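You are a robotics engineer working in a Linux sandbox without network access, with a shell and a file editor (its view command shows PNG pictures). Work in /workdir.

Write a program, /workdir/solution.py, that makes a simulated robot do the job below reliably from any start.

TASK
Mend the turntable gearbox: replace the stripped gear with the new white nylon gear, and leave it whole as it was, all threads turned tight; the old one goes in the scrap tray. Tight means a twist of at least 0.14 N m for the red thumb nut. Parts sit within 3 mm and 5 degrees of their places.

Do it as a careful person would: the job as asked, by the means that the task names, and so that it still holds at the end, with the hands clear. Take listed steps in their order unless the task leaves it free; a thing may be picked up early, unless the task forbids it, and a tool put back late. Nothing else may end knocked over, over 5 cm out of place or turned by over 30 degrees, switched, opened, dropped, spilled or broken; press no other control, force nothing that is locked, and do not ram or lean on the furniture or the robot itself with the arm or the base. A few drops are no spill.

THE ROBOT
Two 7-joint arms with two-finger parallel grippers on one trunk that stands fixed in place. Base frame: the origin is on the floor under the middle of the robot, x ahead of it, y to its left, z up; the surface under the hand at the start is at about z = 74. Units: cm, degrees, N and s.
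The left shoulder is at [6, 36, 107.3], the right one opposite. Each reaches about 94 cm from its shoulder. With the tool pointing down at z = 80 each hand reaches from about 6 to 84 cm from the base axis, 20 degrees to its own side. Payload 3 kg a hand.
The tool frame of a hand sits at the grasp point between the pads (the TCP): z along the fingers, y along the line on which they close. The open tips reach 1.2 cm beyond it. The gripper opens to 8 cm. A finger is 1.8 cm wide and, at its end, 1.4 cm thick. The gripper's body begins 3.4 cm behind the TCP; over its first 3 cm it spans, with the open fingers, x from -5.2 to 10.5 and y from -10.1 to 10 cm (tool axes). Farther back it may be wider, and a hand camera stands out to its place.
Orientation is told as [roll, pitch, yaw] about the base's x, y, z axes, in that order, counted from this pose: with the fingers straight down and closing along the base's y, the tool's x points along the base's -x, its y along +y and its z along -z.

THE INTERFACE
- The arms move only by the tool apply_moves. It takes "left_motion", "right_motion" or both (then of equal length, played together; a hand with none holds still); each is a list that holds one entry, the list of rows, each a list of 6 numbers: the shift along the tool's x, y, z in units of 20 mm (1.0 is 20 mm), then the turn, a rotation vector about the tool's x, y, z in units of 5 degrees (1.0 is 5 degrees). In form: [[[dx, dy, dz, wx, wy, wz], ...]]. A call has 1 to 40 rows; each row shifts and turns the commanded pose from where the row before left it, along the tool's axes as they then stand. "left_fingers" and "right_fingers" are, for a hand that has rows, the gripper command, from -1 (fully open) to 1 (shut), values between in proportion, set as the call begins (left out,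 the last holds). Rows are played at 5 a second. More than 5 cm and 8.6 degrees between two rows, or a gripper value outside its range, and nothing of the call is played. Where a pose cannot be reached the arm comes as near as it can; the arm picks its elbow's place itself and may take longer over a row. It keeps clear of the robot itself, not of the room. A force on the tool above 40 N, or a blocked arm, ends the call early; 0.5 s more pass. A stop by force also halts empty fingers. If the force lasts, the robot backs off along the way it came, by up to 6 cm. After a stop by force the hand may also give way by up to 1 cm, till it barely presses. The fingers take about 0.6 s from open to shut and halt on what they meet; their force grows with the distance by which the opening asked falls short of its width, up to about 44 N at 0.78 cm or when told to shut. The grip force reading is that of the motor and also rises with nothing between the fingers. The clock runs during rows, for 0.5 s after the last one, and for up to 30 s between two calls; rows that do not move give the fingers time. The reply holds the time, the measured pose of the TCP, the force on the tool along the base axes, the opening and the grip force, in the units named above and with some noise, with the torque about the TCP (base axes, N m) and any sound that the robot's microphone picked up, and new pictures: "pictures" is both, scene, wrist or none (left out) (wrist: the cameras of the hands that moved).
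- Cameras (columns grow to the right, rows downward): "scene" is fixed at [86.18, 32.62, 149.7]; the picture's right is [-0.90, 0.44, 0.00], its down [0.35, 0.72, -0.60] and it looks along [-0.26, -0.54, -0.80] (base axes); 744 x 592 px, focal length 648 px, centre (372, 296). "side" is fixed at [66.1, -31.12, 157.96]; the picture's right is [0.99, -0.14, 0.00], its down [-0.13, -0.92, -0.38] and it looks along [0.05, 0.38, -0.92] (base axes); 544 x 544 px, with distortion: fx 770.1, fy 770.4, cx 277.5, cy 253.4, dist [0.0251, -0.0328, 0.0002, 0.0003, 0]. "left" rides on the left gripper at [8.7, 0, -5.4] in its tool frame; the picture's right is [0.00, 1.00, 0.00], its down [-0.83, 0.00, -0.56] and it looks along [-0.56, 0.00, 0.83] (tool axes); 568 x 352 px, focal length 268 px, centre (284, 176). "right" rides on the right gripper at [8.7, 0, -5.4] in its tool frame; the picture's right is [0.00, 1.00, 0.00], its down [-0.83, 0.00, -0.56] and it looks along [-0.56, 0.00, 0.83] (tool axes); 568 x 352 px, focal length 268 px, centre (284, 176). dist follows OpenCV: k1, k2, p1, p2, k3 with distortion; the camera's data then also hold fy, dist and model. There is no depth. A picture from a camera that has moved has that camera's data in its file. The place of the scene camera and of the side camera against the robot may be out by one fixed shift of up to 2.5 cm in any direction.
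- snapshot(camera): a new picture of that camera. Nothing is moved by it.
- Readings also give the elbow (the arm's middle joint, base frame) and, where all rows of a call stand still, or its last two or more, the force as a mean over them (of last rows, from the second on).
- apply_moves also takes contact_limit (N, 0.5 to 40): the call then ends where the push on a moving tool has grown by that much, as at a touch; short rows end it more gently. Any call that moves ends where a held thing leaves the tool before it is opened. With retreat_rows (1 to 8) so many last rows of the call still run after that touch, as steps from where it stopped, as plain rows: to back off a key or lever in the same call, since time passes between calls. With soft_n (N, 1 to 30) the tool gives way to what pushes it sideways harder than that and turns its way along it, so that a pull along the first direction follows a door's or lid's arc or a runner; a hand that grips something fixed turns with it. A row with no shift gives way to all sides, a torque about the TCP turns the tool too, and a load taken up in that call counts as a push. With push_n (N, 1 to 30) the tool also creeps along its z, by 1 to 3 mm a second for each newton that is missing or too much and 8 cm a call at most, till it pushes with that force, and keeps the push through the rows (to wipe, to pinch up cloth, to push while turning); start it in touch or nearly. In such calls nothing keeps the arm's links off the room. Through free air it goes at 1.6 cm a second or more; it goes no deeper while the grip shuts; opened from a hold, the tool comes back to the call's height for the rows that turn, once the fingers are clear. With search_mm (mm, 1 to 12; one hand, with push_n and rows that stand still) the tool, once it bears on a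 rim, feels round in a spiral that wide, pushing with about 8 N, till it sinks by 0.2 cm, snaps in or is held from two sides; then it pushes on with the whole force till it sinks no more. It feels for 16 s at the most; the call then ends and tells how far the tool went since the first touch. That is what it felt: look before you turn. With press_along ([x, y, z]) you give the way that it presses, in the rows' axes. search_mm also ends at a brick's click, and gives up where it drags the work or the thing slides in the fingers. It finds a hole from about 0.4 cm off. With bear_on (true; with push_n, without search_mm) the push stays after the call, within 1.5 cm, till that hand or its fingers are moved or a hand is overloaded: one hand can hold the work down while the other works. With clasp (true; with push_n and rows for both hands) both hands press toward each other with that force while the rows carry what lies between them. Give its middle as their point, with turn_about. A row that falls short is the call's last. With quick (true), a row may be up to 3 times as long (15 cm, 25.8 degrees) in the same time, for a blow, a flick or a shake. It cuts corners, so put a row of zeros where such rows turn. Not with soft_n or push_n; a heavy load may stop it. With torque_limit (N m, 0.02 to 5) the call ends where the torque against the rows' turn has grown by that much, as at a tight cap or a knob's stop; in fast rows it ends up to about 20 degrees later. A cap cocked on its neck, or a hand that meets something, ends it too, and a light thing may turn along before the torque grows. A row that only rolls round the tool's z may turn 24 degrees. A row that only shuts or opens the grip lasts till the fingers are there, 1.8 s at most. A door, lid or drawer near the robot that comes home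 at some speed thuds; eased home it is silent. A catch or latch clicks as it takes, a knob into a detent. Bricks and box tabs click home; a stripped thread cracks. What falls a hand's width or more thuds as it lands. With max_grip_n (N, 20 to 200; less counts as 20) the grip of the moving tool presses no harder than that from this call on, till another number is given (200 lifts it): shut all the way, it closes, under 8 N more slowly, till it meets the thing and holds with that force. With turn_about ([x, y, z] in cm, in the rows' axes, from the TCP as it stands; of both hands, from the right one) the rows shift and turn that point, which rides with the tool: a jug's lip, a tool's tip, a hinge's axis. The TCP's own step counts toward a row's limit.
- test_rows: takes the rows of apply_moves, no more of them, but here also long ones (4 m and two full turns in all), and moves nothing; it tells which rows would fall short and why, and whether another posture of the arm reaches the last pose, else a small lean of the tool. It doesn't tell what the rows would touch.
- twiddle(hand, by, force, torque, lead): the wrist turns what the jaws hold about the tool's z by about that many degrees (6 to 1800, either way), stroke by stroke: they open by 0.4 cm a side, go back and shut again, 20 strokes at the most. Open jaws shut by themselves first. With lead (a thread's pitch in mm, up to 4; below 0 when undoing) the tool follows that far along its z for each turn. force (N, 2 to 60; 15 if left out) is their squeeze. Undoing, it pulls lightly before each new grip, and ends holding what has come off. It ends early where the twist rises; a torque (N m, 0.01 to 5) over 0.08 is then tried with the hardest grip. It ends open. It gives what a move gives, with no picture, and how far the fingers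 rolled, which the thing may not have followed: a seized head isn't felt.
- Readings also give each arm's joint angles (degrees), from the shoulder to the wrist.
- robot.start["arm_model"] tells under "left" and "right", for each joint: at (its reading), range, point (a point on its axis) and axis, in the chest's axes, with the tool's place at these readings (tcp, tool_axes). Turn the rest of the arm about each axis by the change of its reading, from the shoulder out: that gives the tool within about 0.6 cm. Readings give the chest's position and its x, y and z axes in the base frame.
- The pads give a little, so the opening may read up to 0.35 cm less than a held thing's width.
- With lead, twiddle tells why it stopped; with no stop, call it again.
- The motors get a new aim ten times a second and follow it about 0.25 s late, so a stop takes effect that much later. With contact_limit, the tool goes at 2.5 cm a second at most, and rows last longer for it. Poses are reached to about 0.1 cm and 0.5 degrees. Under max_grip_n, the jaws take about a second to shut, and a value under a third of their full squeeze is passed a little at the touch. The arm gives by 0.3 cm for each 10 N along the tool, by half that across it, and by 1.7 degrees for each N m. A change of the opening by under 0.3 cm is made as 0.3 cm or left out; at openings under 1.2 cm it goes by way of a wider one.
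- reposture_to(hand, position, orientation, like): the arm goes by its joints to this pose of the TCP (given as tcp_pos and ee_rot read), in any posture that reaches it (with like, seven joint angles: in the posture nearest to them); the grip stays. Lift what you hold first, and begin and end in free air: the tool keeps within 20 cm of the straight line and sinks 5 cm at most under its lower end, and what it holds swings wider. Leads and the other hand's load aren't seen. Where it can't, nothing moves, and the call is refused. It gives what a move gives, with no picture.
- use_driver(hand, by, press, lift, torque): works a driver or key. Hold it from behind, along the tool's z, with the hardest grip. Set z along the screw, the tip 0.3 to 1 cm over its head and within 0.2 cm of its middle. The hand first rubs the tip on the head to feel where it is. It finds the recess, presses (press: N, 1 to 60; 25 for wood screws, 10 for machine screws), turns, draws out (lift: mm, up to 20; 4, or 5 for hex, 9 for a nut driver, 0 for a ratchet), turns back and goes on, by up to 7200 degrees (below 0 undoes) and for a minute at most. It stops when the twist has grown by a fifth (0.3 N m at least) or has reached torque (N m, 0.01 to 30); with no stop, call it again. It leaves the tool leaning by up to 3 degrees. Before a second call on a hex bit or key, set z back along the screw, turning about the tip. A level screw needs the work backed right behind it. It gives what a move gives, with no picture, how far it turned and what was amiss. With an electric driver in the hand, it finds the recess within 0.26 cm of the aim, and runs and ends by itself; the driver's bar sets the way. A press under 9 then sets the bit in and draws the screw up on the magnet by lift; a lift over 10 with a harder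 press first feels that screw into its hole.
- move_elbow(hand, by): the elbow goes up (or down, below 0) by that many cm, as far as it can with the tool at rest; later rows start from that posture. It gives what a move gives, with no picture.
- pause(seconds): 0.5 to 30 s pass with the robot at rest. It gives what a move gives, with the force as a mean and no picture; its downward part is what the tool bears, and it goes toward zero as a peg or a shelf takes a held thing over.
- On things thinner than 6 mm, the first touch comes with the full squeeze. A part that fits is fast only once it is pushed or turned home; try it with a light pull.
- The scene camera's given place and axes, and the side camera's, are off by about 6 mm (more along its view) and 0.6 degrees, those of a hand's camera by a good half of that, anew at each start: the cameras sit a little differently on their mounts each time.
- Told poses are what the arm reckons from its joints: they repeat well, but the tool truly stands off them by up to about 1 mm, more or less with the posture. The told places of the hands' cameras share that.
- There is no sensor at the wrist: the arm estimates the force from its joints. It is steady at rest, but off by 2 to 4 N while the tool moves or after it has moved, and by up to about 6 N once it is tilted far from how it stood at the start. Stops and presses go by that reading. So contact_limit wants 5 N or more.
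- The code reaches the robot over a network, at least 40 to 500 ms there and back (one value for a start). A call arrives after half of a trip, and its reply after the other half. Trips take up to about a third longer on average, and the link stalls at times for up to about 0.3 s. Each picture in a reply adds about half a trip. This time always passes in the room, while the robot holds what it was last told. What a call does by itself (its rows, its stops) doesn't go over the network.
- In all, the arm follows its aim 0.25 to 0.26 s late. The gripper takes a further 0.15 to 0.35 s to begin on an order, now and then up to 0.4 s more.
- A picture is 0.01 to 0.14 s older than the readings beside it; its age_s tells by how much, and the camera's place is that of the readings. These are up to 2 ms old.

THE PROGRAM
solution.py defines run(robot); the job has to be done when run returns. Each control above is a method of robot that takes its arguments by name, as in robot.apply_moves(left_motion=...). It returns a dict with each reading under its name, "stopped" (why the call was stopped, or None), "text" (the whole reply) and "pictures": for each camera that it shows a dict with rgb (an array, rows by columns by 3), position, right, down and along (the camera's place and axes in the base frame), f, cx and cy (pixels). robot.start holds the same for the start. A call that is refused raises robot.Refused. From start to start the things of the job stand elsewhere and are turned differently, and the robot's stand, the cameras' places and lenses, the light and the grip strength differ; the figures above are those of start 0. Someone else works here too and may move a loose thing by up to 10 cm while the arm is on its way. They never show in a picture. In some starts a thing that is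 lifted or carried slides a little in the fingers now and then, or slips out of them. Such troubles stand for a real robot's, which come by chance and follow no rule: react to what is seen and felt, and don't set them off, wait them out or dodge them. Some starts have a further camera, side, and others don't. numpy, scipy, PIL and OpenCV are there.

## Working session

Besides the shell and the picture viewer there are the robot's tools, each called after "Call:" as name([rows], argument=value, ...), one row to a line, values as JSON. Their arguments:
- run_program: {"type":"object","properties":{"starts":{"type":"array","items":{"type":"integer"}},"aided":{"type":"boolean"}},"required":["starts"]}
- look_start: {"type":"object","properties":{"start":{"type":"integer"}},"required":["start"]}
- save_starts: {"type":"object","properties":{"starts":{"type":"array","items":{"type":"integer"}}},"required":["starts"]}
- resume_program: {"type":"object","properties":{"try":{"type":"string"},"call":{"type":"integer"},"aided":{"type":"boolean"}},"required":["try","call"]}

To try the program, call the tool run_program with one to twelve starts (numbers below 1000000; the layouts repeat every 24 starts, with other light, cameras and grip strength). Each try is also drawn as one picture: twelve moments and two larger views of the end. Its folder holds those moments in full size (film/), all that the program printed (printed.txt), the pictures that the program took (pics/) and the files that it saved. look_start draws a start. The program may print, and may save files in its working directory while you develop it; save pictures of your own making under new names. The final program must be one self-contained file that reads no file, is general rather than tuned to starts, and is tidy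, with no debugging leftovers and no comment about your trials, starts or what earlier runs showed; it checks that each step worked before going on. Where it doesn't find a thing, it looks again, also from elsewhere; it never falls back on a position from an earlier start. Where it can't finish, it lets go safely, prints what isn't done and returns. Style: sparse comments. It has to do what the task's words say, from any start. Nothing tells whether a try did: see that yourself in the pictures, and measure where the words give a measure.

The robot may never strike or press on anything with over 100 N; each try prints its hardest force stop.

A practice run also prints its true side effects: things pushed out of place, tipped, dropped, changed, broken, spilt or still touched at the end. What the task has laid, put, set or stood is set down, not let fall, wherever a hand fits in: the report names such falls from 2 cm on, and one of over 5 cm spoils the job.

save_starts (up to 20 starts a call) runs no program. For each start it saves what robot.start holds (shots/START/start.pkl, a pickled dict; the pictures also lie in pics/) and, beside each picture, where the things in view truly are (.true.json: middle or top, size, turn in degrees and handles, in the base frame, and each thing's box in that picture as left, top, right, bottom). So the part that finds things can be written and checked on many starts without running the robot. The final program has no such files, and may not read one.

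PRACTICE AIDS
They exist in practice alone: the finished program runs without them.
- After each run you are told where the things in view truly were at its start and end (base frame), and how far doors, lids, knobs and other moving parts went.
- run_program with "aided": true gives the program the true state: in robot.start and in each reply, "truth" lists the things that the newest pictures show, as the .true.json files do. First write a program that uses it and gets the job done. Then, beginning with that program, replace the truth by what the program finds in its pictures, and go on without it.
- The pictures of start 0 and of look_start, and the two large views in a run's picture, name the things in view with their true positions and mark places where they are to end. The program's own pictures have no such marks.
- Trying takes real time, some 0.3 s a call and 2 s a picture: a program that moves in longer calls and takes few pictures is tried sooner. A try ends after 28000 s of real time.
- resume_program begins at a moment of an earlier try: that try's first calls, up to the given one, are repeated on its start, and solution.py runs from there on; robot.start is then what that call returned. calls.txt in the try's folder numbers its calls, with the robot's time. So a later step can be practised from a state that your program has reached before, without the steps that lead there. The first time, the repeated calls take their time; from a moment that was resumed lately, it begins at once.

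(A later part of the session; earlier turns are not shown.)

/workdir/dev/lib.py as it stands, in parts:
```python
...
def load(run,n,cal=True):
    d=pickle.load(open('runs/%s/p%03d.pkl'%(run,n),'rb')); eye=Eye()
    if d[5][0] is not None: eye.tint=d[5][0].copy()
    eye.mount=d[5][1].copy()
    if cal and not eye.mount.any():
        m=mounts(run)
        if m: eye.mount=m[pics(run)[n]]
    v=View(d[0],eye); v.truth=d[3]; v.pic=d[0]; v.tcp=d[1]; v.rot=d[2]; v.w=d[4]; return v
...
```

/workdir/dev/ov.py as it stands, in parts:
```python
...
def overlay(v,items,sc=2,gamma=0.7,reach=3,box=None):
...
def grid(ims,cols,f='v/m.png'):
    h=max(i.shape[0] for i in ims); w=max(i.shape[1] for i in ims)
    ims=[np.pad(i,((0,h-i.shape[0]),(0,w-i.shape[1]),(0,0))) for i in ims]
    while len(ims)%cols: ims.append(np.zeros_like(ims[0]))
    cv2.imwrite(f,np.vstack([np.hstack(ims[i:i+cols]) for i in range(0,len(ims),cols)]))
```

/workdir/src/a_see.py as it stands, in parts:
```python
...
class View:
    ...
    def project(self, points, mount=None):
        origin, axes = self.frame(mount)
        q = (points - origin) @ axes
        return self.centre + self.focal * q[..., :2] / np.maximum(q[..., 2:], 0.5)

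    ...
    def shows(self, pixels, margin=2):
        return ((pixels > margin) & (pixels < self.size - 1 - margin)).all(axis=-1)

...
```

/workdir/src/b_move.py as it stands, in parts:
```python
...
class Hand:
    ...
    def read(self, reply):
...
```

```bash
cd /workdir && cat src/c_job.py
```

```text
# ---------------------------------------------------------------- the job

PITCH = 0.1
THREAD = 2160
TIGHT = 0.2


class Job:
    def __init__(self, robot):
        self.left, self.right = self.hands = [Hand(robot, name) for name in ('left', 'right')]
        self.case = self.home = self.tray = self.room = None
        self.views = []
        self.mounted = {OLD_GEAR, COVER, *NUTS}
        self.loose = {}
        self.undone = dict.fromkeys(NUTS, 0.0)

    def nearest(self, xy):
        return min(self.hands, key=lambda hand: hand.distance(xy))

    def holder(self, part):
        return next((hand for hand in self.hands if hand.holding is part), None)

    def lift(self, nut):
        return float(np.clip(self.undone[nut], 0, THREAD)) * PITCH / 360

    def place(self, part):
        """Where a part sits on the gearbox; a nut stands as high as it is undone."""
        xyz = placed(part.seat, self.case)
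        return pose_at(xyz, xyz[2] + (self.lift(part) if part in NUTS else 0), self.case[3])

    def case_shapes(self):
        return BODY + [shape._replace(points=shape.points + nut.seat + [0, 0, self.lift(nut)])
                       for nut in NUTS if nut in self.mounted for shape in NUT]

    def park(self, hand, beyond=0.0):
        """Take a hand clear of work at this y; a load stays over free table."""
        y = hand.side * max(34, hand.side * beyond + 26)
        if hand.side * (y - hand.aim[1]) < 0.5 and (hand.holding or hand.aim[0] < 49):
            return
        pose = pose_at((48, y), TABLE + 24, -20 * hand.side)
        if hand.holding:
            spots = np.array([[[x, y + dy] for dy in (-8, 0, 8)] for x in range(52, 72)])
            room = np.minimum(value_at(self.fields()[0], spots), value_at(self.room.inland, spots))
            pose = pose_at(spots[np.argmax(room.sum(axis=1)), 1], CLEAR, -90 * hand.side)
        hand.travel(pose)

    def use(self, hand, place=(0, 0)):
        self.park(self.right if hand is self.left else self.left, place[1])
        return hand

    # ------------------------------------------------------------ looking

    def survey(self, wider=False):
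        spots = [(58, 32), (72, 22), (58, 18), (58, 4)] + [(72, 6), (48, 12), (72, 40)] * wider
        self.views = []
        for hand in self.hands:
            if hand.holding is not COVER:
                self.use(hand)
                for x, y in spots:
                    hand.travel(pose_at((x, y * hand.side), TABLE + 26))
                    self.views.append(hand.look())
        self.map_table()

    def map_table(self):
        case, tray = find_case(self.views, self.case_shapes()), find_tray(self.views)
        if case is None or tray is None:
            raise Trouble('the %s is not in sight' % ('gearbox' if case is None else 'scrap tray'))
        if self.home is not None and gap(case, self.case) > 2:
            self.home += case - self.case
        self.case, self.tray = case, tray
        for part in PARTS:
            if part not in self.mounted and not self.holder(part):
                found = self.identify(part, self.views)
                if found is not None:
                    self.loose[part] = found
        known = [placed(plate(19, 8.6, 3.8, 1), case), placed(plate(19, 6.2, 8.2, 1), case),
                 placed(plate(4.6, 6, 3.4, 1) + [-5, 5, 0], case), placed(plate(13, 10.5, 3.2, 1), tray)]
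        known += [placed(plan_of(part, 0.9), pose) for part, pose in self.loose.items()]
        self.room = Room(self.views, known)

    def identify(self, part, views):
        """Where a loose part stands, leaving out its twin and the nuts on the gearbox."""
        twins = [pose for other, pose in self.loose.items() if other is not part and other.find is part.find]
        found = []
        for view in views:
            nuts = [view.hit(view.project(self.place(nut)[None, :3] + [0, 0, 1]), TABLE + 1)[0]
                    for nut in NUTS if nut in self.mounted]
            found += [f for f in part.find(view) if all(gap(f[0], other) > 1.5 for other in twins + nuts)]
        return best_of(found, 0)

    def search(self, part):
        """Look for a part whose whereabouts are unknown. Returns whether it lies on the table."""
        for wider in (False, True):
            if part in self.loose:
                break
            if wider:
                for hand in self.hands:
                    self.put_aside(hand)
            self.survey(wider)
        return part in self.loose

    def calibrate(self):
        """Learn how each camera sits on its hand, from pictures taken while the hand turns over the gearbox."""
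        seen = list(self.views)
        for hand in self.hands:
            xy = self.use(hand, self.case).within_reach(self.case, 76.5)
            views = []
            for turn in (105, 35, -35, -105):
                hand.travel(pose_at(xy, CLEAR + 0.5, hand.mid_yaw(xy) + turn * hand.side))
                views.append(hand.look())
            guess = find_case(views, BODY)
            for pose in [self.case] + [guess] * (guess is not None):
                hand.eye.mount = np.zeros(6)
                pose, score = fit(views, self.case_shapes(), pose, FLAT, (24, 24, 16, 16, 12, 8, 8, 4, 4, 2, 2), True)
                if score > 0.65:
                    self.case = pose
                    break
            else:
                hand.eye.mount = np.zeros(6)
                raise Trouble('the gearbox does not match in the %s camera' % hand.name)
            seen += views
        self.case = facing(seen, self.case)

    def locate(self, hand):
        """Measure the gearbox's pose from straight above it. Returns the pictures."""
        for _ in range(4):
            xy, views = self.use(hand, self.case).within_reach(self.case), []
            yaw = hand.yaw_along(xy, self.case[3])
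            for turn in (wrap(yaw + 90, hand.mid_yaw(xy), 180), yaw):
                hand.travel(pose_at(xy, CLEAR + 0.5, turn))
                views.append(hand.look())
            pose = best_of([fit(views, self.case_shapes(), self.case, FLAT, reaches)
                            for reaches in ((4, 4, 2, 2), (16, 12, 8, 4, 2, 2))], 0.55)
            if pose is None:
                self.survey()
                continue
            moved, self.case = gap(pose, self.case), pose
            if moved < 0.6:
                return views
        raise Trouble('the gearbox cannot be located')

    # ------------------------------------------------------------ planning

    def fields(self, without=None, case=True, tray=True):
        low = [placed(plan_of(part), pose) for part, pose in self.loose.items() if part is not without]
        low += [placed(TRAY[0].points, self.tray)] * tray
        low += [placed(CASE_PLAN, self.case), placed(MOTOR_PLAN, self.case)] * case
        return self.room.with_things(low, [placed(plan_of(COVER), self.case)] * case)

    def approach(self, hand, part, place, fields, pitch=None):
        """The cost of the least crowded pose in which to grip a part at a place, and that pose.

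        The hand leans, by pitch only, where reach asks it.
        """
        lean = max(0.0, (hand.distance(place) - REACH) / 0.29)
        middle, z = hand.mid_yaw(place), place[2] + part.height
        yaws = wrap(place[3] + np.array([0, 180]), middle) if part is COVER else middle + np.arange(-135, 136, 7.5)
        options = [(np.inf, None)]
        for yaw in yaws:
            tilt = -lean / (np.cos(np.radians(yaw - hand.bearing(place))) or 1e-9) if pitch is None else pitch
            if abs(tilt) <= 32 and abs(yaw - middle) < 136:
                cost = crowding(fields, place[None], z, yaw, tilt, part.opening)[0]
                options.append((cost + 0.02 * abs(tilt) + 0.002 * abs(yaw - hand.bearing(place)),
                                np.array([*place[:2], z, yaw, tilt, 0])))
        return min(options, key=lambda o: o[0])

    def free_place(self, near, part, users):
        """A place for a part on the table, near another, where each of some (hand, pitch) can work."""
        fields = self.fields()
        spots = near[:2] + np.array(list(itertools.product(np.arange(-36, 36.1, 1.5), repeat=2)))
        for hand, _ in users:
            reach = np.linalg.norm(spots - hand.shoulder, axis=1)
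            spots = spots[(reach > 48) & (reach < REACH - 2)]
        options = []
        for yaw in range(0, 180, 30) if part is COVER else [0]:
            spine = spots[:, None] + placed([[x, 0, 0] for x in (-6.5, -3, 0, 3, 6.5) if abs(x) < part.radius - 1 or not x],
                                            pose_at((0, 0), yaw=yaw))[:, :2]
            room, inland = (value_at(field, spine).min(axis=1) for field in (fields[0], self.room.inland))
            keep = (room > 4) & (inland > 3.5)
            cost = 0.1 * np.linalg.norm(spots - near[:2], axis=1) + 0.3 * np.maximum(8 - inland, 0) + 0.3 * np.maximum(5.5 - room, 0)
            for hand, pitch in users:
                yaws = [hand.yaw_along(near, yaw)] if part is COVER else hand.mid_yaw(near) + np.arange(-105, 106, 15)
                cost[keep] += 2 * np.min([crowding(fields, spots[keep], TABLE + part.height, turn, pitch, part.opening + 1)
                                          for turn in yaws], axis=0)
            options += [(c, pose_at(spot, yaw=yaw)) for c, spot in zip(cost[keep], spots[keep])]
        if not options:
            raise Trouble('there is no free place on the table')
        return min(options, key=lambda o: o[0])[1]

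    def workable(self, pose, reach):
        studs = [along(pose, x) for x in (-STUD, STUD)]
        return all(hand.distance(pose) < reach for hand in self.hands) and all(self.nearest(xy).distance(xy) < reach for xy in studs)

    def work_place(self):
        """The nearest place to which the gearbox can slide so that both hands can work on it."""
        field = self.fields(case=False)[0]
        plan = np.array([[x, y, 0] for x in np.linspace(-8.5, 8.5, 9) for y in (-3.4, 0, 3.4)] + [*MOTOR_PLAN])
        plan = placed(plan, self.case)
        room = min(2.0, value_at(field, plan).min() - 0.3)
        options = []
        for shift in itertools.product(np.arange(-18, 18.1, 0.5), repeat=2):
            shift = np.array([*shift, 0])
            if self.workable(self.case + [*shift, 0, 0, 0], REACH - 1):
                way = plan + np.linspace(0, 1, 12)[:, None, None] * shift
                squeeze = np.maximum(room - value_at(field, way), 0).max()
                overhang = (value_at(self.room.inland, plan + shift) < 1).sum()
                if overhang <= 6:
                    options.append((np.linalg.norm(shift) + 10 * squeeze + overhang, shift))
        if not options:
            raise Trouble('there is no room for the gearbox within reach')
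        return self.case + [*min(options, key=lambda o: o[0])[1], 0, 0, 0]

    # ------------------------------------------------------------ loose parts

    def sight(self, hand, part):
        """Hover over a loose part till it is seen under the hand. Returns the pose in which to take it."""
        for _ in range(5):
            pose = self.approach(hand, part, self.loose[part], self.fields(part))[1]
            if pose is None:
                raise Trouble('the %s is out of reach' % part.name)
            self.use(hand, pose).travel(raised(pose, CLEAR), opening=part.opening)
            found = self.identify(part, [hand.look()])
            if found is None:
                del self.loose[part]
                raise Trouble('the %s is not where it was' % part.name)
            self.loose[part] = found
            if gap(found, pose) < 1.0:
                yaw = wrap(found[3], pose[3], 180) if part is COVER else pose[3]
                return np.array([*found[:2], pose[2], yaw, *pose[4:]])
        raise Trouble('the %s cannot be located' % part.name)

    def pick(self, hand, part):
        pose = self.sight(hand, part)
        hand.move(raised(pose, hand.aim[2]))
        hand.lower(pose[2] + 2.2)
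        found = self.identify(part, [hand.look()])
        if found is not None and gap(found, pose) > 0.5:
            self.loose[part] = found
            raise Trouble('the %s has been moved' % part.name)
        hand.take(part, self.loose[part], pose)
        del self.loose[part]

    def set_down(self, hand, place, fields):
        """Stand what a hand holds at a place, and let go."""
        part = hand.holding
        pose = self.approach(hand, part, place, fields, hand.pitch())[1]
        self.use(hand, pose).travel(raised(pose, CLEAR))
        hand.lower(pose[2] + 1.6)
        if hand.touch(pose[2] - 0.9) < pose[2] - 0.8:
            raise Trouble('the %s found nothing to stand on' % part.name)
        self.loose[part] = place
        hand.release()
        hand.shift(2.5, step=0.8)

    def put_aside(self, hand, receiver=None):
        """Stand whatever a hand holds on the table, if need be where another hand can take it."""
        if hand.holding:
            users = [(hand, hand.pitch())] + [(receiver, 0.0)] * bool(receiver)
            place = self.free_place(self.case if receiver else hand.pose, hand.holding, users)
            self.set_down(hand, place, self.fields())

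    def bring(self, part, hand):
        """Have a part stand on the table where a hand can take it upright."""
        for _ in range(3):
            if self.holder(part):
                self.put_aside(self.holder(part), hand)
            if not self.search(part):
                raise Missing('the %s is not to be found' % part.name)
            place = self.loose[part]
            costs = {h: self.approach(h, part, place, self.fields(part))[0] + 2 * bool(h.holding) for h in self.hands}
            porter = min(costs, key=costs.get)
            if hand.distance(place) < REACH - 0.5 and costs[hand] < costs[porter] + 2:
                return
            self.put_aside(porter)
            self.pick(porter, part)
        raise Trouble('the %s cannot be brought within reach' % part.name)

    def lift_off(self, hand, part, height, rise):
        """Take a part straight up from its seat."""
        self.locate(hand)
        place = self.place(part)
        yaw = hand.yaw_along(place, place[3])
        # The cover is held off its middle, so that the fingers stay beside the gears' axles.
        pose = pose_at(along(pose_at(place, yaw=yaw), -0.8 * (part is COVER)), place[2] + height, yaw)
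        hand.travel(raised(pose, CLEAR), opening=part.opening)
        self.mounted.discard(part)
        hand.take(part, place, pose)
        if part in NUTS and hand.is_anchored():
            self.mounted.add(part)
            raise Trouble('the %s is on its thread' % part.name)
        hand.shift(rise, step=0.3)

    def fetch(self, hand, part):
        """Take a part afresh, wherever it is; one that is nowhere to be seen may have fallen onto its seat."""
        if hand.holding is not part:
            self.put_aside(hand)
        try:
            if part not in self.mounted:
                self.bring(part, hand)
                return self.pick(hand, part)
        except Missing:
            pass
        self.lift_off(hand, part, 0.0 if part is COVER else part.height, 2.0 if part is COVER else 3.2)

    def seat(self, hand, place, yaw, depth):
        """Lower a held part over its pins, which stand this deep in it, feeling for them if it lands on top."""
        part, pose = hand.holding, hand.placing(place, yaw)
        hand.move(raised(pose, hand.aim[2]))
        hand.lower(pose[2] + depth + 1.4)
        hand.settle(raised(pose, pose[2] + depth + 1.1))
        if hand.touch(pose[2] - 0.3) > pose[2] + 0.3:
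            hand.play([hand.aim.copy()] * 3, push_n=8, search_mm=5)
            hand.touch(pose[2] - 0.3)
        if hand.pose[2] > pose[2] + 0.3:
            # It may have slid in the fingers: feel how high it stands beside its pins.
            low = hand.pose.copy()
            hand.shift(depth + 0.6, step=0.3)
            hand.move(raised(pose_at(along(low, 0, 0.8), yaw=yaw), hand.aim[2]))
            top = hand.touch(low[2])
            hand.shift(0.6)
            hand.settle(raised(low, hand.aim[2]))
            if top < low[2] + depth - 0.35 or hand.touch(low[2] - 0.3) > top - depth + 0.35:
                raise Trouble('the %s does not go home' % part.name)
        self.mounted.add(part)
        hand.release()
        hand.shift(2.5, step=0.5)

    # ------------------------------------------------------------ the gearbox's place

    def prepare(self):
        self.survey(self.room is not None)
        self.calibrate()
        case = self.case
        self.map_table()
        self.case = case
        if NEW_GEAR not in self.loose:
            raise Trouble('the new gear is not in sight')
        self.locate(self.nearest(case))
        self.home = self.case.copy()

    def slide_case(self, goal):
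        """Ease the gearbox over the table by its cover, which the nuts hold."""
        hand = min(self.hands, key=lambda h: max(h.distance(self.case), h.distance(goal)))
        self.locate(hand)
        x = min(np.arange(-4, 4.1, 0.25), key=lambda x: abs(x + 0.5) + 10 * max(
            0, max(hand.distance(along(p, x)) for p in (self.case, goal)) - REACH - 0.7))
        yaw, z = hand.yaw_along(self.case, self.case[3]), TABLE + COVER_Z + 0.3
        hand.travel(pose_at(along(self.case, x), CLEAR, yaw), opening=COVER.opening)
        hand.lower(z + 0.3)
        hand.settle(raised(hand.aim, z), 0.04)
        hand.grip(COVER, 200)
        try:
            hand.shift(0.6, step=0.2)
            hand.move(pose_at(along(goal, x), z + 0.6, yaw + wrap(goal[3] - self.case[3])), step=0.6, turn=2.0, ease=True)
            self.case = goal.copy()
        finally:
            hand.to_height(z, step=0.2)
            hand.release()
        self.locate(hand)

    def draw_near(self):
        for slides in range(4):
            if self.workable(self.case, REACH):
                return slides and self.calibrate()
            self.slide_case(self.work_place())
        raise Trouble('the gearbox stays out of reach')

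    def put_back(self):
        for _ in range(3):
            if gap(self.case, self.home) < 0.2 and abs(wrap(self.case[3] - self.home[3])) < 1.5:
                return
            self.slide_case(self.home)
        if gap(self.case, self.home) > 1:
            raise Trouble('the gearbox is not back in its place')

    # ------------------------------------------------------------ nuts

    def nut_pose(self, hand, nut, turn):
        place = self.place(nut)
        return pose_at(place, place[2] + nut.height + 0.05, hand.mid_yaw(place) + turn)

    def over_nut(self, hand, nut, turn):
        self.put_aside(hand)
        self.locate(hand)
        pose = self.nut_pose(hand, nut, turn)
        hand.travel(raised(pose, CLEAR), opening=nut.opening)
        hand.lower(pose[2] + 0.3)
        hand.settle(pose, 0.05)

    def stroke(self, hand, nut, sense, stiff=False):
        """Wind the wrist back, take a fresh grip on a nut and turn it: sense 1 undoes."""
        hand.release()
        hand.move(self.nut_pose(hand, nut, -sense * SWING))
        hand.grip(nut, 40 if stiff else 25)
        self.undone[nut] += sense * 2 * SWING
        if stiff:
            hand.shift(0, sense * 45, turn=5.0)
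        hand.shift(sense * PITCH * 2 * SWING / 360, sense * (2 * SWING - 45 * stiff))

    def take_nut_off(self, nut):
        hand = self.nearest(self.place(nut))
        if nut in self.mounted:
            self.over_nut(hand, nut, -SWING)
            for count in range(14):
                self.stroke(hand, nut, 1, stiff=not count)
                if self.undone[nut] >= THREAD - 2 * SWING and not hand.is_anchored():
                    break
            else:
                raise Trouble('the %s does not come off' % nut.name)
            self.mounted.remove(nut)
        elif not (self.holder(nut) or self.search(nut)):
            self.fetch(hand, nut)
        self.bring(nut, hand)
        self.sight(hand, nut)

    def start_nut(self, hand, nut):
        """Set a held nut on its stud and turn it till a pull shows that the thread has caught."""
        self.undone[nut] = THREAD
        for _ in range(2):
            self.locate(hand)
            pose = self.nut_pose(hand, nut, SWING)
            hand.travel(raised(pose, CLEAR))
            hand.lower(pose[2] + 1.5)
            hand.settle(raised(pose, pose[2] + 1.2))
            if hand.touch(pose[2] - 0.55) > pose[2] - 0.4:
                hand.shift(-0.1)
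                hand.shift(-PITCH * 2 * SWING / 360, -2 * SWING, turn=10.0)
                if hand.is_anchored():
                    self.undone[nut] -= 2 * SWING
                    return self.mounted.add(nut)
        raise Trouble('the %s does not catch its thread' % nut.name)

    def tighten(self, hand, nut):
        while self.undone[nut] > 3 * SWING:
            self.stroke(hand, nut, -1)
        hand.release()
        hand.settle(self.nut_pose(hand, nut, 0) + [0, 0, 0.1, 0, 0, 0], 0.05)
        firm = 0
        for _ in range(6):
            stopped, rolled = hand.twiddle(by=720, force=25, torque=TIGHT, lead=10 * PITCH)
            self.undone[nut] -= rolled
            firm = firm + 1 if 'torque' in stopped else 0
            if firm > 1 and (rolled < 45 or self.undone[nut] < -3 * SWING):
                break
        else:
            raise Trouble('the %s does not get tight' % nut.name)
        self.undone[nut] = 0.0
        hand.jaws(nut.opening)
        hand.settle(self.nut_pose(hand, nut, 0), 0.05)
        hand.grip(nut)
        hand.shift(0, -20, turn=2.0)
        hand.release()
        hand.shift(2.0, step=0.5)

    def put_nut_on(self, nut):
        hand = self.nearest(self.place(nut))
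        if nut in self.mounted:
            self.over_nut(hand, nut, SWING)
        else:
            self.fetch(hand, nut)
            self.start_nut(hand, nut)
        self.tighten(hand, nut)
        views = self.locate(hand)
        pose, score = fit(views, NUT, self.place(nut), [0.2, 0.2, 1, 0, 0, 0], (12, 8, 4, 2, 2))
        if score < 0.4 or pose[2] > TABLE + NUT_Z + 0.25:
            self.undone[nut] = THREAD
            self.take_nut_off(nut)
            raise Trouble('the %s is not down on the cover' % nut.name)

    # ------------------------------------------------------------ cover and gears

    def take_cover_off(self):
        if COVER in self.mounted or not (self.holder(COVER) or self.search(COVER)):
            self.fetch(self.left, COVER)
        self.park(self.left, self.case[1])

    def sight_tray(self, hand):
        for _ in range(4):
            xy = self.use(hand, self.tray).within_reach(self.tray)
            hand.travel(pose_at(xy, CLEAR + 1, hand.bearing(xy)))
            view = hand.look()
            tray = find_tray([view])
            if tray is None:
                self.survey()
                continue
            moved, self.tray = gap(tray, self.tray), tray
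            if moved < 1.0:
                return view
        raise Trouble('the scrap tray cannot be located')

    def scrap_old_gear(self):
        hand = self.right
        if OLD_GEAR in self.mounted or not holds_gear(self.sight_tray(hand), self.tray):
            self.fetch(hand, OLD_GEAR)
            self.sight_tray(hand)
            self.set_down(hand, pose_at(hand.within_reach(self.tray), TABLE + 0.4), self.fields(tray=False))
            del self.loose[OLD_GEAR]
            if not holds_gear(self.sight_tray(hand), self.tray):
                raise Trouble('the stripped gear is not in the tray')

    def fit_new_gear(self):
        hand = self.right
        self.fetch(hand, NEW_GEAR)
        self.locate(hand)
        self.seat(hand, self.place(NEW_GEAR), wrap(self.case[3] - hand.twist, hand.aim[3], 360 / TEETH), 2.4)

    def put_cover_on(self):
        hand = self.left
        if hand.holding is not COVER:
            self.fetch(hand, COVER)
        self.locate(hand)
        try:
            self.seat(hand, self.place(COVER), hand.yaw_along(self.case, self.case[3]), 1.3)
        except Trouble:
            self.put_aside(hand)
            raise

    # ------------------------------------------------------------ the whole

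    def back_off(self):
        """Let go of what is fast on the gearbox, and lift the hands."""
        for hand in self.hands:
            with suppress(Trouble):
                if hand.holding in self.mounted:
                    hand.release()
                if hand.aim[2] < CLEAR - 0.2:
                    hand.to_height(CLEAR, step=0.8)

    def finish(self):
        self.back_off()
        for hand in self.hands:
            with suppress(Trouble):
                self.put_aside(hand)
            with suppress(Trouble):
                if hand.holding:
                    hand.touch(TABLE + 1)
                    hand.release()
                self.park(hand)

    def steps(self):
        yield 'find the parts', self.prepare
        yield 'bring the gearbox within reach', self.draw_near
        for nut in NUTS:
            yield 'take the %s off' % nut.name, partial(self.take_nut_off, nut)
        yield 'fetch the new gear', partial(self.bring, NEW_GEAR, self.right)
        yield 'take the cover off', self.take_cover_off
        yield 'put the stripped gear in the tray', self.scrap_old_gear
        yield 'fit the new gear', self.fit_new_gear
        yield 'put the cover on', self.put_cover_on
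        for nut in NUTS:
            yield 'put the %s on tight' % nut.name, partial(self.put_nut_on, nut)
        yield 'put the gearbox back in its place', self.put_back

    def attempt(self, step):
        """Try a step a few times. Returns what stood in its way, if anything."""
        for _ in range(5):
            try:
                step()
                return None
            except Trouble as trouble:
                reason = str(trouble)
                self.back_off()
        return reason


def run(robot):
    job = Job(robot)
    steps = list(job.steps())
    for number, (_, step) in enumerate(steps):
        reason = job.attempt(step)
        if reason:
            print('Stopped because %s. Not done: %s.' % (reason, ', '.join(name for name, _ in steps[number:])))
            break
    job.finish()
```

```bash
cd /workdir && cat src/z_dev.py dev/f_drop.py dev/build.sh dev/show.sh dev/lib.py; ls runs | tail -40; ls runs/028_start16 | head -30
```

```text
# ================= development hooks (not part of the final program) =================
import pickle as _pk, functools as _ft, traceback as _tb, time as _time, sys as _sys
np.set_printoptions(precision=2, suppress=True, linewidth=220)
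_log = open('log.txt', 'w')
_S = {'n': 0, 'depth': 0, 't': 0.0, 'truth': {}, 'pic': 0, 'last': None, 'said': 0, 'job': None}
def _say(*a):
    print('  ' * _S['depth'] + ' '.join(str(x) for x in a), file=_log, flush=True)
def _note(k, kw, rep):
    h = kw.get('hand') or kw.get('camera') or ('left' if 'left_motion' in kw else 'right')
    if k == 'snapshot':
        _S['pic'] += 1; last = _S['last']; job = _S['job']
        eye = getattr(job, h).eye if h in ('left', 'right') else None
        _pk.dump((rep['pictures'][h], last.get(h + '_tcp_pos'), last.get(h + '_ee_rot'), rep.get('truth'), last.get(h + '_grip_width'), eye and (eye.tint, eye.mount)), open('p%03d.pkl' % _S['pic'], 'wb'))
        ch, by, held = [], {}, ''
        for x in rep.get('truth') or []:
            if 'centre' in x and 'shirt' not in x['name']:
                by.setdefault(x['name'], []).append((*x['centre'], x['yaw'], x['tilt']))
                if eye and last[h + '_grasp_force'] > 8 and x['name'] in ('red thumb nut', 'white nylon gear', 'stripped gear', 'gearbox cover'):
                    ro, pi, ya = last[h + '_ee_rot']
                    d = (np.array(x['centre']) - last[h + '_tcp_pos']) @ turned(ya, pi, ro)
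                    if np.linalg.norm(d) < 2.5: held = ' HELD %s %s tilt %s' % (x['name'].split()[-2], d, x['tilt'])
        for n, v in by.items():
            for x in v:
                if x not in _S['truth'].get(n, []) and n not in ('brass gear', 'black gear'):
                    ch.append('%s%s' % (n.split()[-1] if 'gear' != n.split()[-1] else n.split()[0], x))
            _S['truth'][n] = (v + [x for x in _S['truth'].get(n, []) if x not in v])[:2 if 'nut' in n else 1]
        _say('#%d PIC %d %s%s' % (_S['n'], _S['pic'], h, held), ' '.join(ch))
        return
    if k == 'test_rows': return
    _S['last'] = rep
    ex = [l for l in rep['text'].split('\n') if not l.startswith(('left', 'right', 'chest', 'time', 'stops so far'))]
    if k != 'pause' or ex:
        o = {a: b for a, b in kw.items() if not a.endswith('motion') and a != 'hand' and np.isscalar(b)}
        _say('#%d %.0f %s %s' % (_S['n'], _S['t'], h[0], '' if k == 'apply_moves' else k), rep[h + '_tcp_pos'], rep[h + '_ee_rot'], 'F', rep[h + '_force'], 'w', rep[h + '_grip_width'], rep[h + '_grasp_force'],
             ' '.join('%s=%.2f' % (a.split('_')[-1] if 'fingers' in a else a, b) for a, b in o.items()), ' | '.join(ex).replace('the force on the tool changed by as much as was asked; the commanded pose is now the measured', 'contact')[:230])
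class _Proxy:
    def __init__(s, robot):
        s.r = robot; s.start = robot.start; s.Refused = robot.Refused; _S['last'] = robot.start
    def __getattr__(s, k):
        f = getattr(s.r, k)
        def call(**kw):
            rep = f(**kw); _S['n'] += 1; _S['t'] = rep.get('time_s', _S['t'])
            try: _note(k, kw, rep)
            except Exception as e: _say('LOGERR', repr(e))
            return rep
        return call
def _short(x):
    if isinstance(x, Hand): return x.name
    if hasattr(x, 'name'): return x.name
    if isinstance(x, View): return 'view'
    if isinstance(x, (list, tuple)): return '[..]' if len(x) > 3 else '[' + ','.join(_short(y) for y in x) + ']'
    if isinstance(x, np.ndarray) and x.size > 8: return 'arr'
    if isinstance(x, float): return '%.2f' % x
    return str(x)[:80]
def _trace(cls, name):
    f = getattr(cls, name)
    @_ft.wraps(f)
    def g(self, *a, **k):
        _S['job'] = self
        _say('>', name, *[_short(x) for x in a]); _S['depth'] += 1
        try:
            r = f(self, *a, **k)
        except Trouble as t:
            _S['depth'] -= 1
            if not getattr(t, 'said', 0):
                t.said = 1; _say('TROUBLE', name, t); _S['said'] += 1
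                if _S['said'] <= 4: print('T#%d %s: %s' % (_S['n'], name, str(t)[:70]))
            raise
        except BaseException:
            _S['depth'] -= 1; raise
        _S['depth'] -= 1
        extra = ''
        if name in ('locate', 'calibrate', 'map_table'): extra = 'case %s' % self.case[[0, 1, 3]]
        if name == 'calibrate': extra += ' mounts %s %s' % (self.left.eye.mount, self.right.eye.mount)
        if name == 'map_table': extra += ' tray %s loose %s' % (self.tray[[0, 1, 3]], {p.name: v for p, v in self.loose.items()})
        if r is not None or extra: _say('<', name, _short(r) if r is not None else '', extra)
        return r
    setattr(cls, name, g)
for _n, _f in list(vars(Job).items()):
    if callable(_f) and _n not in ('__init__', 'use', 'nearest', 'case_shapes', 'fields', 'workable', 'approach', 'holder', 'steps', 'lift', 'place', 'park', 'nut_pose', 'attempt', 'put_aside'):
        _trace(Job, _n)
_anch = Hand.is_anchored
def _anchored(self):
    r = _anch(self); _say('ANCHORED', r, 'base %.1f' % np.median(self.unloaded)); return r
Hand.is_anchored = _anchored
_fit = fit
def fit(views, shapes, pose, slack, reaches=(8, 4, 2, 2), calibrate=False):
    r = _fit(views, shapes, pose, slack, reaches, calibrate)
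    if _sys._getframe(1).f_code.co_name in ('calibrate', 'locate') or _sys._getframe(2).f_code.co_name == 'locate':
        _say('fit', r[0], '%.2f' % r[1])
    return r
_lower = Hand.lower
def _lower2(self, z):
    _lower(self, z)
    if self.holding and _S['job'] and self.holding not in _S['job'].mounted: self.look()
Hand.lower = _lower2
_LEFTS = [[57.08, 14.54, 100.26], [53.03, 22.41, 109.6], [57.34, 17.81, 106.55], [55.61, 22.09, 107.13], [49.43, 22.77, 106.95], [55.21, 14.01, 102.28], [50.83, 27.85, 101.67], [51.4, 16.04, 109.5], [49.74, 26.68, 104.64], [64.57, 18.46, 99.79], [59.68, 15.53, 100.56], [54.45, 19.45, 100.1], [57.33, 28.51, 102.87], [50.34, 26.34, 101.67], [59.67, 25.81, 109.02], [62.82, 22.24, 99.49], [48.5, 22.26, 107.26], [53.38, 19.9, 105.58], [51.09, 14.37, 105.24], [53.68, 15.75, 104.58], [55.82, 18.07, 100.1], [62.44, 30.73, 105.24], [63.44, 21.76, 107.25], [63.41, 24.21, 107.96]]
_START = None
_run = run
def run(robot):
    global _START
    t0 = _time.time()
    _START = int(np.argmin(np.linalg.norm(np.array(_LEFTS) - robot.start['left_tcp_pos'], axis=1)))
    _say('START', _START)
    try:
        _run(_Proxy(robot))
    except Exception:
        print('CRASH', _tb.format_exc()[-160:]); _say(_tb.format_exc())
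    _say('END sim %.0f real %.0f calls %d pics %d troubles %d' % (_S['t'], _time.time() - t0, _S['n'], _S['pic'], _S['said']))

# ---- simulated slips: (part name, n-th travel while held, share of the way)
_FAULTS = {16: ('first nut', 1, 0.5), 17: ('second nut', 1, 0.8), 18: ('new gear', 1, 0.6), 19: ('cover', 1, 0.7),
           20: ('stripped gear', 1, 0.55), 21: ('cover', 1, 1.0), 22: ('first nut', 1, 0.2), 23: ('stripped gear', 1, 0.3)}
_cnt = {}
_travel = Hand.travel
def _travel2(self, pose, **o):
    f = _FAULTS.get(_START)
    if f and self.holding and self.holding.name == f[0]:
        _cnt[f[0]] = _cnt.get(f[0], 0) + 1
        if _cnt[f[0]] == f[1]:
            if self.aim[2] < CLEAR - 0.2: self.to_height(CLEAR, step=2.0, ease=True)
            mid = self.aim + (pose - self.aim) * f[2]
            self.move(self.aim + (mid - self.aim) * 0.6, ease=True)
            part, self.holding = self.holding, None
            _say('FAULT drop', part.name)
            self.move(mid, step=1.0, opening=part.width + 0.6)
            self.holding = part
            self.jaws(0)
    _travel(self, pose, **o)
Hand.travel = _travel2
#!/bin/sh
cd /workdir
if [ "$1" = final ]; then cat src/a_see.py src/b_move.py src/c_job.py > solution.py; else cat src/a_see.py src/b_move.py src/c_job.py src/z_dev.py $1 > solution.py; fi
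python -m py_compile solution.py && wc -l solution.py
#!/bin/sh
# show.sh run from to
awk -v a=$2 -v b=$3 '{ if (match($0,/^ *#[0-9]+/)) { n=substr($0,RSTART,RLENGTH); sub(/ *#/,"",n); n+=0 } if (n>=a && n<=b) print }' runs/$1/log.txt | grep -vE "^ *(fit |> identify|> sight|< locate|> stroke)" | sed -E 's/^ *//; s/F \[([^,]*), ([^,]*), ([^]]*)\]/F \1 \2 \3/; s/stopped in row ([0-9]*) \([a-z]* hand\): /STOP \1 /; s/the force on the tool changed by as much.*/contact/; s/ +/ /g' | cut -c1-${4:-135}
import sys,pickle,re,glob; sys.path.insert(0,'/workdir/src'); sys.path.insert(0,'/workdir/dev')
import numpy as np, cv2
src=''.join(open('/workdir/src/'+f).read() for f in ('a_see.py','b_move.py','c_job.py'))
exec(src,globals())
from ov import *
np.set_printoptions(precision=2,suppress=True,linewidth=200)
def mounts(run):
    for l in open('runs/%s/log.txt'%run):
        m=re.search(r'< calibrate .*mounts \[([^]]*)\] \[([^]]*)\]',l)
        if m: return {'left':np.array(m[1].split(),float),'right':np.array(m[2].split(),float)}
def pics(run):
    return {int(m[1]):m[2] for m in (re.search(r'PIC (\d+) (\w+)',l) for l in open('runs/%s/log.txt'%run)) if m}
def load(run,n,cal=True):
    d=pickle.load(open('runs/%s/p%03d.pkl'%(run,n),'rb')); eye=Eye()
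    if d[5][0] is not None: eye.tint=d[5][0].copy()
    eye.mount=d[5][1].copy()
    if cal and not eye.mount.any():
        m=mounts(run)
        if m: eye.mount=m[pics(run)[n]]
    v=View(d[0],eye); v.truth=d[3]; v.pic=d[0]; v.tcp=d[1]; v.rot=d[2]; v.w=d[4]; return v
def T(v,n): return [x for x in v.truth if x['name']==n and 'centre' in x]
def true_case(v):
    c=T(v,'gearbox case')[0]; p=pose_at(c['centre'],yaw=c['yaw']); p[:2]=along(p,0,-1.8); return p
024_start0
024_start10
024_start11
024_start12
024_start13
024_start2
024_start4
024_start5
024_start6
024_start7
024_start8
024_start9
025_start0
025_start2
025_start6
026_start0
026_start10
026_start11
026_start12
026_start13
026_start14
026_start15
026_start4
026_start5
026_start7
026_start8
026_start9
027_start10
028_start10
028_start16
028_start17
028_start18
028_start19
028_start20
028_start21
028_start22
028_start23
028_start25
028_start26
028_start27
calls.txt
film
film.png
log.txt
p001.pkl
p002.pkl
p003.pkl
p004.pkl
p005.pkl
p006.pkl
p007.pkl
p008.pkl
p009.pkl
p010.pkl
p011.pkl
p012.pkl
p013.pkl
p014.pkl
p015.pkl
p016.pkl
p017.pkl
p018.pkl
p019.pkl
p020.pkl
p021.pkl
p022.pkl
p023.pkl
p024.pkl
p025.pkl
p026.pkl
```

```bash
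cd /workdir && for s in 16 17 19 21 23; do echo == $s; grep -nE "FAULT|TROUBLE|END" runs/028_start$s/log.txt | head -8 | cut -c1-150; awk '/FAULT/{f=1} f&&/PIC/{print}' runs/028_start$s/log.txt | head -12 | sed 's/^ *//' | cut -c1-190; done; cat dev/ov.py
```

```text
== 16
185:      FAULT drop first nut
188:    TROUBLE set_down the first nut slipped out of the right hand
227:      TROUBLE sight the first nut is not where it was
617:  TROUBLE start_nut the first nut does not catch its thread
641:      TROUBLE sight the first nut is not where it was
679:      TROUBLE sight the first nut is not where it was
717:      TROUBLE sight the first nut is not where it was
755:      TROUBLE sight the first nut is not where it was
#170 PIC 33 left case(68.4, 0.0, 77.4, 2.0, 0) cover(68.5, -1.8, 79.8, 2.0, 0) nut(56.0, 2.2, 75.1, -74.0, 90) nut(75.7, -1.6, 80.9, 2.0, 0) stripped(68.8, -1.8, 78.4, 2.0, 0)
#173 PIC 34 left 
#176 PIC 35 left 
#179 PIC 36 left 
#183 PIC 37 right 
#186 PIC 38 right 
#189 PIC 39 right 
#192 PIC 40 right 
#196 PIC 41 left 
#200 PIC 42 left 
#203 PIC 43 left 
#206 PIC 44 left 
== 17
224:      FAULT drop second nut
227:    TROUBLE set_down the second nut slipped out of the right hand
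266:  TROUBLE sight the second nut is not where it was
305:  TROUBLE sight the second nut is not where it was
344:  TROUBLE sight the second nut is not where it was
383:  TROUBLE sight the second nut is not where it was
388:END sim 570 real 720 calls 304 pics 60 troubles 5
#191 PIC 25 left case(69.2, -2.0, 77.4, 11.0, 0) cover(69.5, -3.8, 79.8, 11.0, 0) nut(67.9, -9.5, 74.8, -66.0, 0) stripped(69.8, -3.7, 78.4, 11.0, 0)
#194 PIC 26 left 
#197 PIC 27 left 
#200 PIC 28 left 
#204 PIC 29 right 
#207 PIC 30 right 
#210 PIC 31 right 
#213 PIC 32 right 
#216 PIC 33 right 
#220 PIC 34 left 
#223 PIC 35 left 
#226 PIC 36 left 
== 19
309:  FAULT drop cover
312:TROUBLE take_cover_off the cover slipped out of the left hand
456:    TROUBLE bring the cover is not to be found
475:    TROUBLE lift_off the left hand missed the cover
620:    TROUBLE bring the cover is not to be found
639:    TROUBLE lift_off the left hand missed the cover
784:    TROUBLE bring the cover is not to be found
802:    TROUBLE lift_off the left hand missed the cover
#253 PIC 32 left cover(65.8, 11.5, 75.6, -28.0, 9)
#256 PIC 33 left 
#259 PIC 34 left 
#262 PIC 35 left 
#266 PIC 36 right 
#269 PIC 37 right 
#272 PIC 38 right 
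#275 PIC 39 right 
#279 PIC 40 left 
#282 PIC 41 left 
#285 PIC 42 left 
#288 PIC 43 left 
== 21
294:  FAULT drop cover
297:TROUBLE take_cover_off the cover slipped out of the left hand
441:    TROUBLE bring the cover is not to be found
462:    TROUBLE lift_off the left hand missed the cover
607:    TROUBLE bring the cover is not to be found
625:    TROUBLE lift_off the left hand missed the cover
770:    TROUBLE bring the cover is not to be found
792:    TROUBLE lift_off the left hand missed the cover
#240 PIC 32 left cover(61.9, 20.5, 74.3, -48.0, 0)
#243 PIC 33 left 
#246 PIC 34 left 
#249 PIC 35 left 
#253 PIC 36 right 
#256 PIC 37 right 
#259 PIC 38 right 
#262 PIC 39 right 
#266 PIC 40 left 
#269 PIC 41 left 
#272 PIC 42 left 
#275 PIC 43 left 
== 23
318:    FAULT drop stripped gear
321:  TROUBLE sight_tray the stripped gear slipped out of the right hand
402:    TROUBLE bring the stripped gear is not to be found
419:    TROUBLE lift_off the right hand missed the stripped gear
501:    TROUBLE bring the stripped gear is not to be found
516:    TROUBLE lift_off the right hand missed the stripped gear
598:    TROUBLE bring the stripped gear is not to be found
616:    TROUBLE lift_off the right hand missed the stripped gear
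#258 PIC 34 right stripped(68.1, -4.4, 75.2, 167.0, 130) tray(68.1, -12.6, 75.4, -88.0, 0)
#261 PIC 35 right 
#264 PIC 36 right 
#267 PIC 37 right 
#270 PIC 38 right 
#275 PIC 39 left HELD gearbox [0.83 0.   0.28] tilt 0 cover(78.9, 19.8, 77.5, 60.0, 0)
#283 PIC 40 left cover(78.9, 19.8, 74.3, 60.0, 0)
#286 PIC 41 left 
#289 PIC 42 left 
#292 PIC 43 left 
#295 PIC 44 left 
#298 PIC 45 left 
import cv2,numpy as np
def overlay(v,items,sc=2,gamma=0.7,reach=3,box=None):
    im=(255*(v.pic['rgb'][:,:,::-1]/255.)**gamma).astype(np.uint8)
    im=cv2.resize(im,None,fx=sc,fy=sc,interpolation=cv2.INTER_CUBIC)
    P=lambda p:tuple(np.round(((p+.5)*sc-.5)*16).astype(int).tolist())
    for sh,pose in items:
        _,px,n=v.outline(sh,pose)
        for p in px:
            if np.abs(p).max()<2000: cv2.circle(im,P(p),16,(0,255,0),-1,cv2.LINE_AA,4)
        if reach:
            _,q,n,_=v.edges(sh,pose,reach)
            for p in q: cv2.circle(im,P(p),16,(255,0,255),-1,cv2.LINE_AA,4)
    if box is not None:
        x,y,w,h=[int(a*sc) for a in box]
        im=cv2.copyMakeBorder(im,h,h,w,w,cv2.BORDER_CONSTANT)[max(0,y+h-h//2):y+h+h//2,max(0,x+w-w//2):x+w+w//2]
    return im
def grid(ims,cols,f='v/m.png'):
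    h=max(i.shape[0] for i in ims); w=max(i.shape[1] for i in ims)
    ims=[np.pad(i,((0,h-i.shape[0]),(0,w-i.shape[1]),(0,0))) for i in ims]
    while len(ims)%cols: ims.append(np.zeros_like(ims[0]))
    cv2.imwrite(f,np.vstack([np.hstack(ims[i:i+cols]) for i in range(0,len(ims),cols)]))
```

```bash
cd /workdir && cat >> dev/lib.py <<'EOF'
def crop_at(v,p,half=40,sc=3,gamma=0.8,items=()):
    px=v.project(np.array(p,float)[None])[0]
    if not v.shows(px[None])[0]: return None
    return overlay(v,items,sc,gamma,0,(px[0],px[1],2*half,2*half))
def label(im,t):
    im=im.copy(); cv2.putText(im,t,(3,14),0,0.45,(255,255,255),1,cv2.LINE_AA); return im
EOF
cat > dev/t22.py <<'EOF'
exec(open('dev/lib.py').read())
ims=[]
for run,p,rng,half in (('028_start16',(56,2.2,75.1),range(33,52),25),('028_start17',(67.9,-9.5,74.8),range(25,36),25),('028_start23',(68.1,-4.4,75.2),range(34,52),25)):
    k=0
    for n in rng:
        v=load(run,n); im=crop_at(v,p,half,3)
        if im is not None and k<16: ims.append(label(im,'%s %d'%(run[-2:],n))); k+=1
grid(ims,10)
EOF
python dev/t22.py
```

```text
(no output)
```

View /workdir/v/m.png

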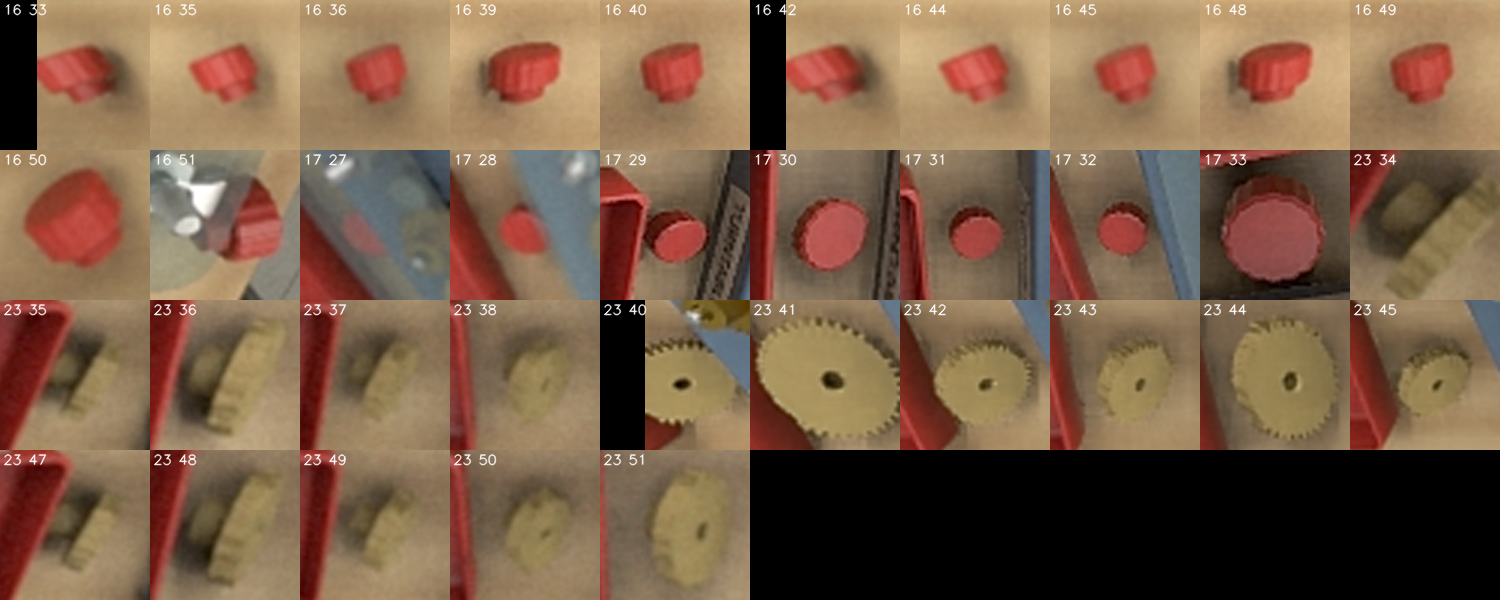

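```bash
cd /workdir && grep -nE "TROUBLE|> (pick|bring|set_down|free_place)|< free_place" runs/028_start20/log.txt | head -20 | cut -c1-160; dev/show.sh 028_start20 243 269 170 | head -60
```

```text
177:  > bring first nut right
178:    > free_place [ 70.54  -6.89  74.   178.75   0.     0.  ] first nut [[right,0.00],[right,0.00]]
179:    < free_place [ 66.04 -15.89  74.     0.     0.     0.  ] 
180:    > set_down right [ 66.04 -15.89  74.     0.     0.     0.  ] [arr,arr]
264:  > bring second nut right
265:    > free_place [ 70.43  -6.86  74.   179.32   0.     0.  ] second nut [[right,0.00],[right,0.00]]
266:    < free_place [ 71.93 -20.36  74.     0.     0.     0.  ] 
267:    > set_down right [ 71.93 -20.36  74.     0.     0.     0.  ] [arr,arr]
285:> bring new gear right
288:  > pick left new gear
301:  TROUBLE pick the new gear has been moved
304:> bring new gear right
307:  > pick right new gear
326:  > free_place [ 70.43  -6.86  74.   179.32   0.     0.  ] new gear [[right,22.08],[right,0.00]]
327:  < free_place [65.93  8.14 74.    0.    0.    0.  ] 
328:  > set_down right [65.93  8.14 74.    0.    0.    0.  ] [arr,arr]
332:  TROUBLE set_down the right hand fell short of its aim
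334:> bring new gear right
335:  > free_place [ 70.43  -6.86  74.   179.32   0.     0.  ] new gear [[right,22.10],[right,0.00]]
336:  < free_place [65.93  8.14 74.    0.    0.    0.  ] 
#243 472 l [76.15, 6.25, 85.62] [-0.1, 0.2, 67.0] F 0.5 1.3 1.6 w 2.76 0.1 fingers=0.30 
#245 PIC 39 left 
< identify [76.32 6. 74. -2.2 0. 0. ] 
< sight [76.32 6. 76.3 66.96 -0. 0. ] 
#246 475 l [76.36, 6.1, 85.63] [-0.1, 0.2, 66.9] F -0.2 1.8 0.8 w 2.76 0.0 
#247 479 l [76.42, 6.07, 78.6] [-0.1, 0.2, 67.0] F -1.2 -0.7 3.6 w 2.76 0.1 contact_limit=10.00 
#249 PIC 40 left white(81.9, 2.1, 75.0, 6.0, 0)
< identify [82. 2.07 74. -4.28 0. 0. ] 
TROUBLE pick the new gear has been moved
> back_off
#250 483 l [76.38, 6.1, 85.68] [-0.1, 0.2, 67.0] F 0.6 -1.1 0.5 w 2.76 0.0 
> bring new gear right
> search new gear
< search True 
> pick right new gear
#251 489 l [48.0, 34.05, 98.0] [0.0, -0.1, -20.0] F 1.2 -2.0 1.4 w 2.76 0.1 
#252 497 r [81.9, 1.98, 85.52] [-0.2, 21.9, -153.6] F 0.5 -2.9 1.8 w 2.77 0.0 fingers=0.30 
#254 PIC 41 right 
< identify [81.87 2.24 74. -4.17 0. 0. ] 
< sight [ 81.87 2.24 76.3 206.61 22.08 0. ] 
#255 500 r [81.81, 2.22, 85.52] [-0.2, 21.9, -153.6] F 1.4 -4.2 0.7 w 2.77 0.0 
#256 504 r [81.76, 2.18, 78.58] [-0.2, 22.0, -153.6] F 1.4 -2.4 1.2 w 2.77 0.1 contact_limit=10.00 
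#258 PIC 42 right 
#259 507 r [81.75, 2.18, 76.68] [-0.2, 22.0, -153.6] F 1.1 -1.3 3.0 w 2.77 0.2 contact_limit=10.00 
#260 508 r [81.75, 2.19, 76.37] [-0.2, 21.9, -153.6] F 0.6 -4.1 1.6 w 2.77 0.0 
#261 510 r [81.79, 2.24, 76.32] [0.4, 22.1, -153.4] F 0.8 -2.5 2.2 w 2.77 0.3 
#262 511 r [81.91, 2.19, 76.38] [-0.1, 22.4, -153.2] F 1.2 -1.1 1.2 w 2.77 0.1 
#263 512 r [81.86, 2.2, 76.26] [-0.1, 22.4, -153.2] F 2.2 -2.5 1.5 w 2.77 0.1 
#264 514 r [81.86, 2.2, 76.27] [0.1, 21.9, -153.2] F 1.3 -3.3 1.7 w 2.77 0.0 
#265 515 r [81.87, 2.2, 76.28] [0.1, 21.9, -153.7] F 1.3 -2.9 1.6 w 1.42 43.8 max_grip_n=40.00 fingers=1.00 
> free_place [ 70.43 -6.86 74. 179.32 0. 0. ] new gear [[right,22.08],[right,0.00]]
< free_place [65.93 8.14 74. 0. 0. 0. ] 
> set_down right [65.93 8.14 74. 0. 0. 0. ] [arr,arr]
#266 518 r [81.83, 2.26, 85.53] [0.1, 21.9, -153.7] F 1.6 -2.6 2.1 w 1.42 44.0 
#267 522 r [71.61, 5.8, 85.49] [-0.1, 22.0, 104.0] F 3.3 -1.9 -0.1 w 1.42 43.9 
#268 524 r [71.55, 5.84, 85.52] [0.0, 22.1, 103.9] F 3.6 -1.4 -0.8 w 1.42 44.4 
TROUBLE set_down the right hand fell short of its aim
> back_off
> bring new gear right
> free_place [ 70.43 -6.86 74. 179.32 0. 0. ] new gear [[right,22.10],[right,0.00]]
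< free_place [65.93 8.14 74. 0. 0. 0. ] 
> set_down right [65.93 8.14 74. 0. 0. 0. ] [arr,arr]
#269 526 r [70.39, 5.86, 85.49] [-0.2, 21.8, 96.5] F 2.0 -1.3 0.1 w 1.42 44.3 
```

```bash
cd /workdir && python - <<'EOF'
import pickle
s=pickle.load(open('shots/0/start.pkl','rb'))
m=s['arm_model']
for k,v in m['right'].items(): print(k,v)
print([k for k in s])
EOF
```

```text
at [6.71, -3.83, 5.02, 120.12, 0.4, 63.68, 11.65]
range [[-164.0, 164.0], [-99.0, 99.0], [-164.0, 164.0], [6.0, 174.0], [-164.0, 164.0], [-33.0, 179.0], [-209.0, 119.0]]
point [[6.0, -36.0, 0.0], [6.0, -36.0, 0.0], [3.9, -36.25, 31.53], [11.96, -34.57, 32.08], [49.26, -26.9, 22.46], [49.26, -26.9, 22.46], [57.89, -25.13, 11.76]]
axis [[0.0, 0.0, 1.0], [-0.1168, 0.9932, 0.0], [-0.0663, -0.0078, 0.9978], [-0.203, 0.9792, -0.0058], [0.8783, 0.1794, -0.4431], [-0.2, 0.9798, 0.0004], [0.0002, 0.0005, -1.0]]
slides [False, False, False, False, False, False, False]
tcp [57.89, -25.13, 1.76]
tool_axes [[-1.0, 0.0021, -0.0002], [0.0021, 1.0, 0.0005], [0.0002, 0.0005, -1.0]]
['stopped', 'text', 'time_s', 'left_tcp_pos', 'left_ee_rot', 'left_force', 'left_torque', 'left_grip_width', 'left_grasp_force', 'left_joint angles', 'left_elbow', 'right_tcp_pos', 'right_ee_rot', 'right_force', 'right_torque', 'right_grip_width', 'right_grasp_force', 'right_joint angles', 'right_elbow', 'chest position', 'chest axes', 'pictures', 'arm_model']
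```

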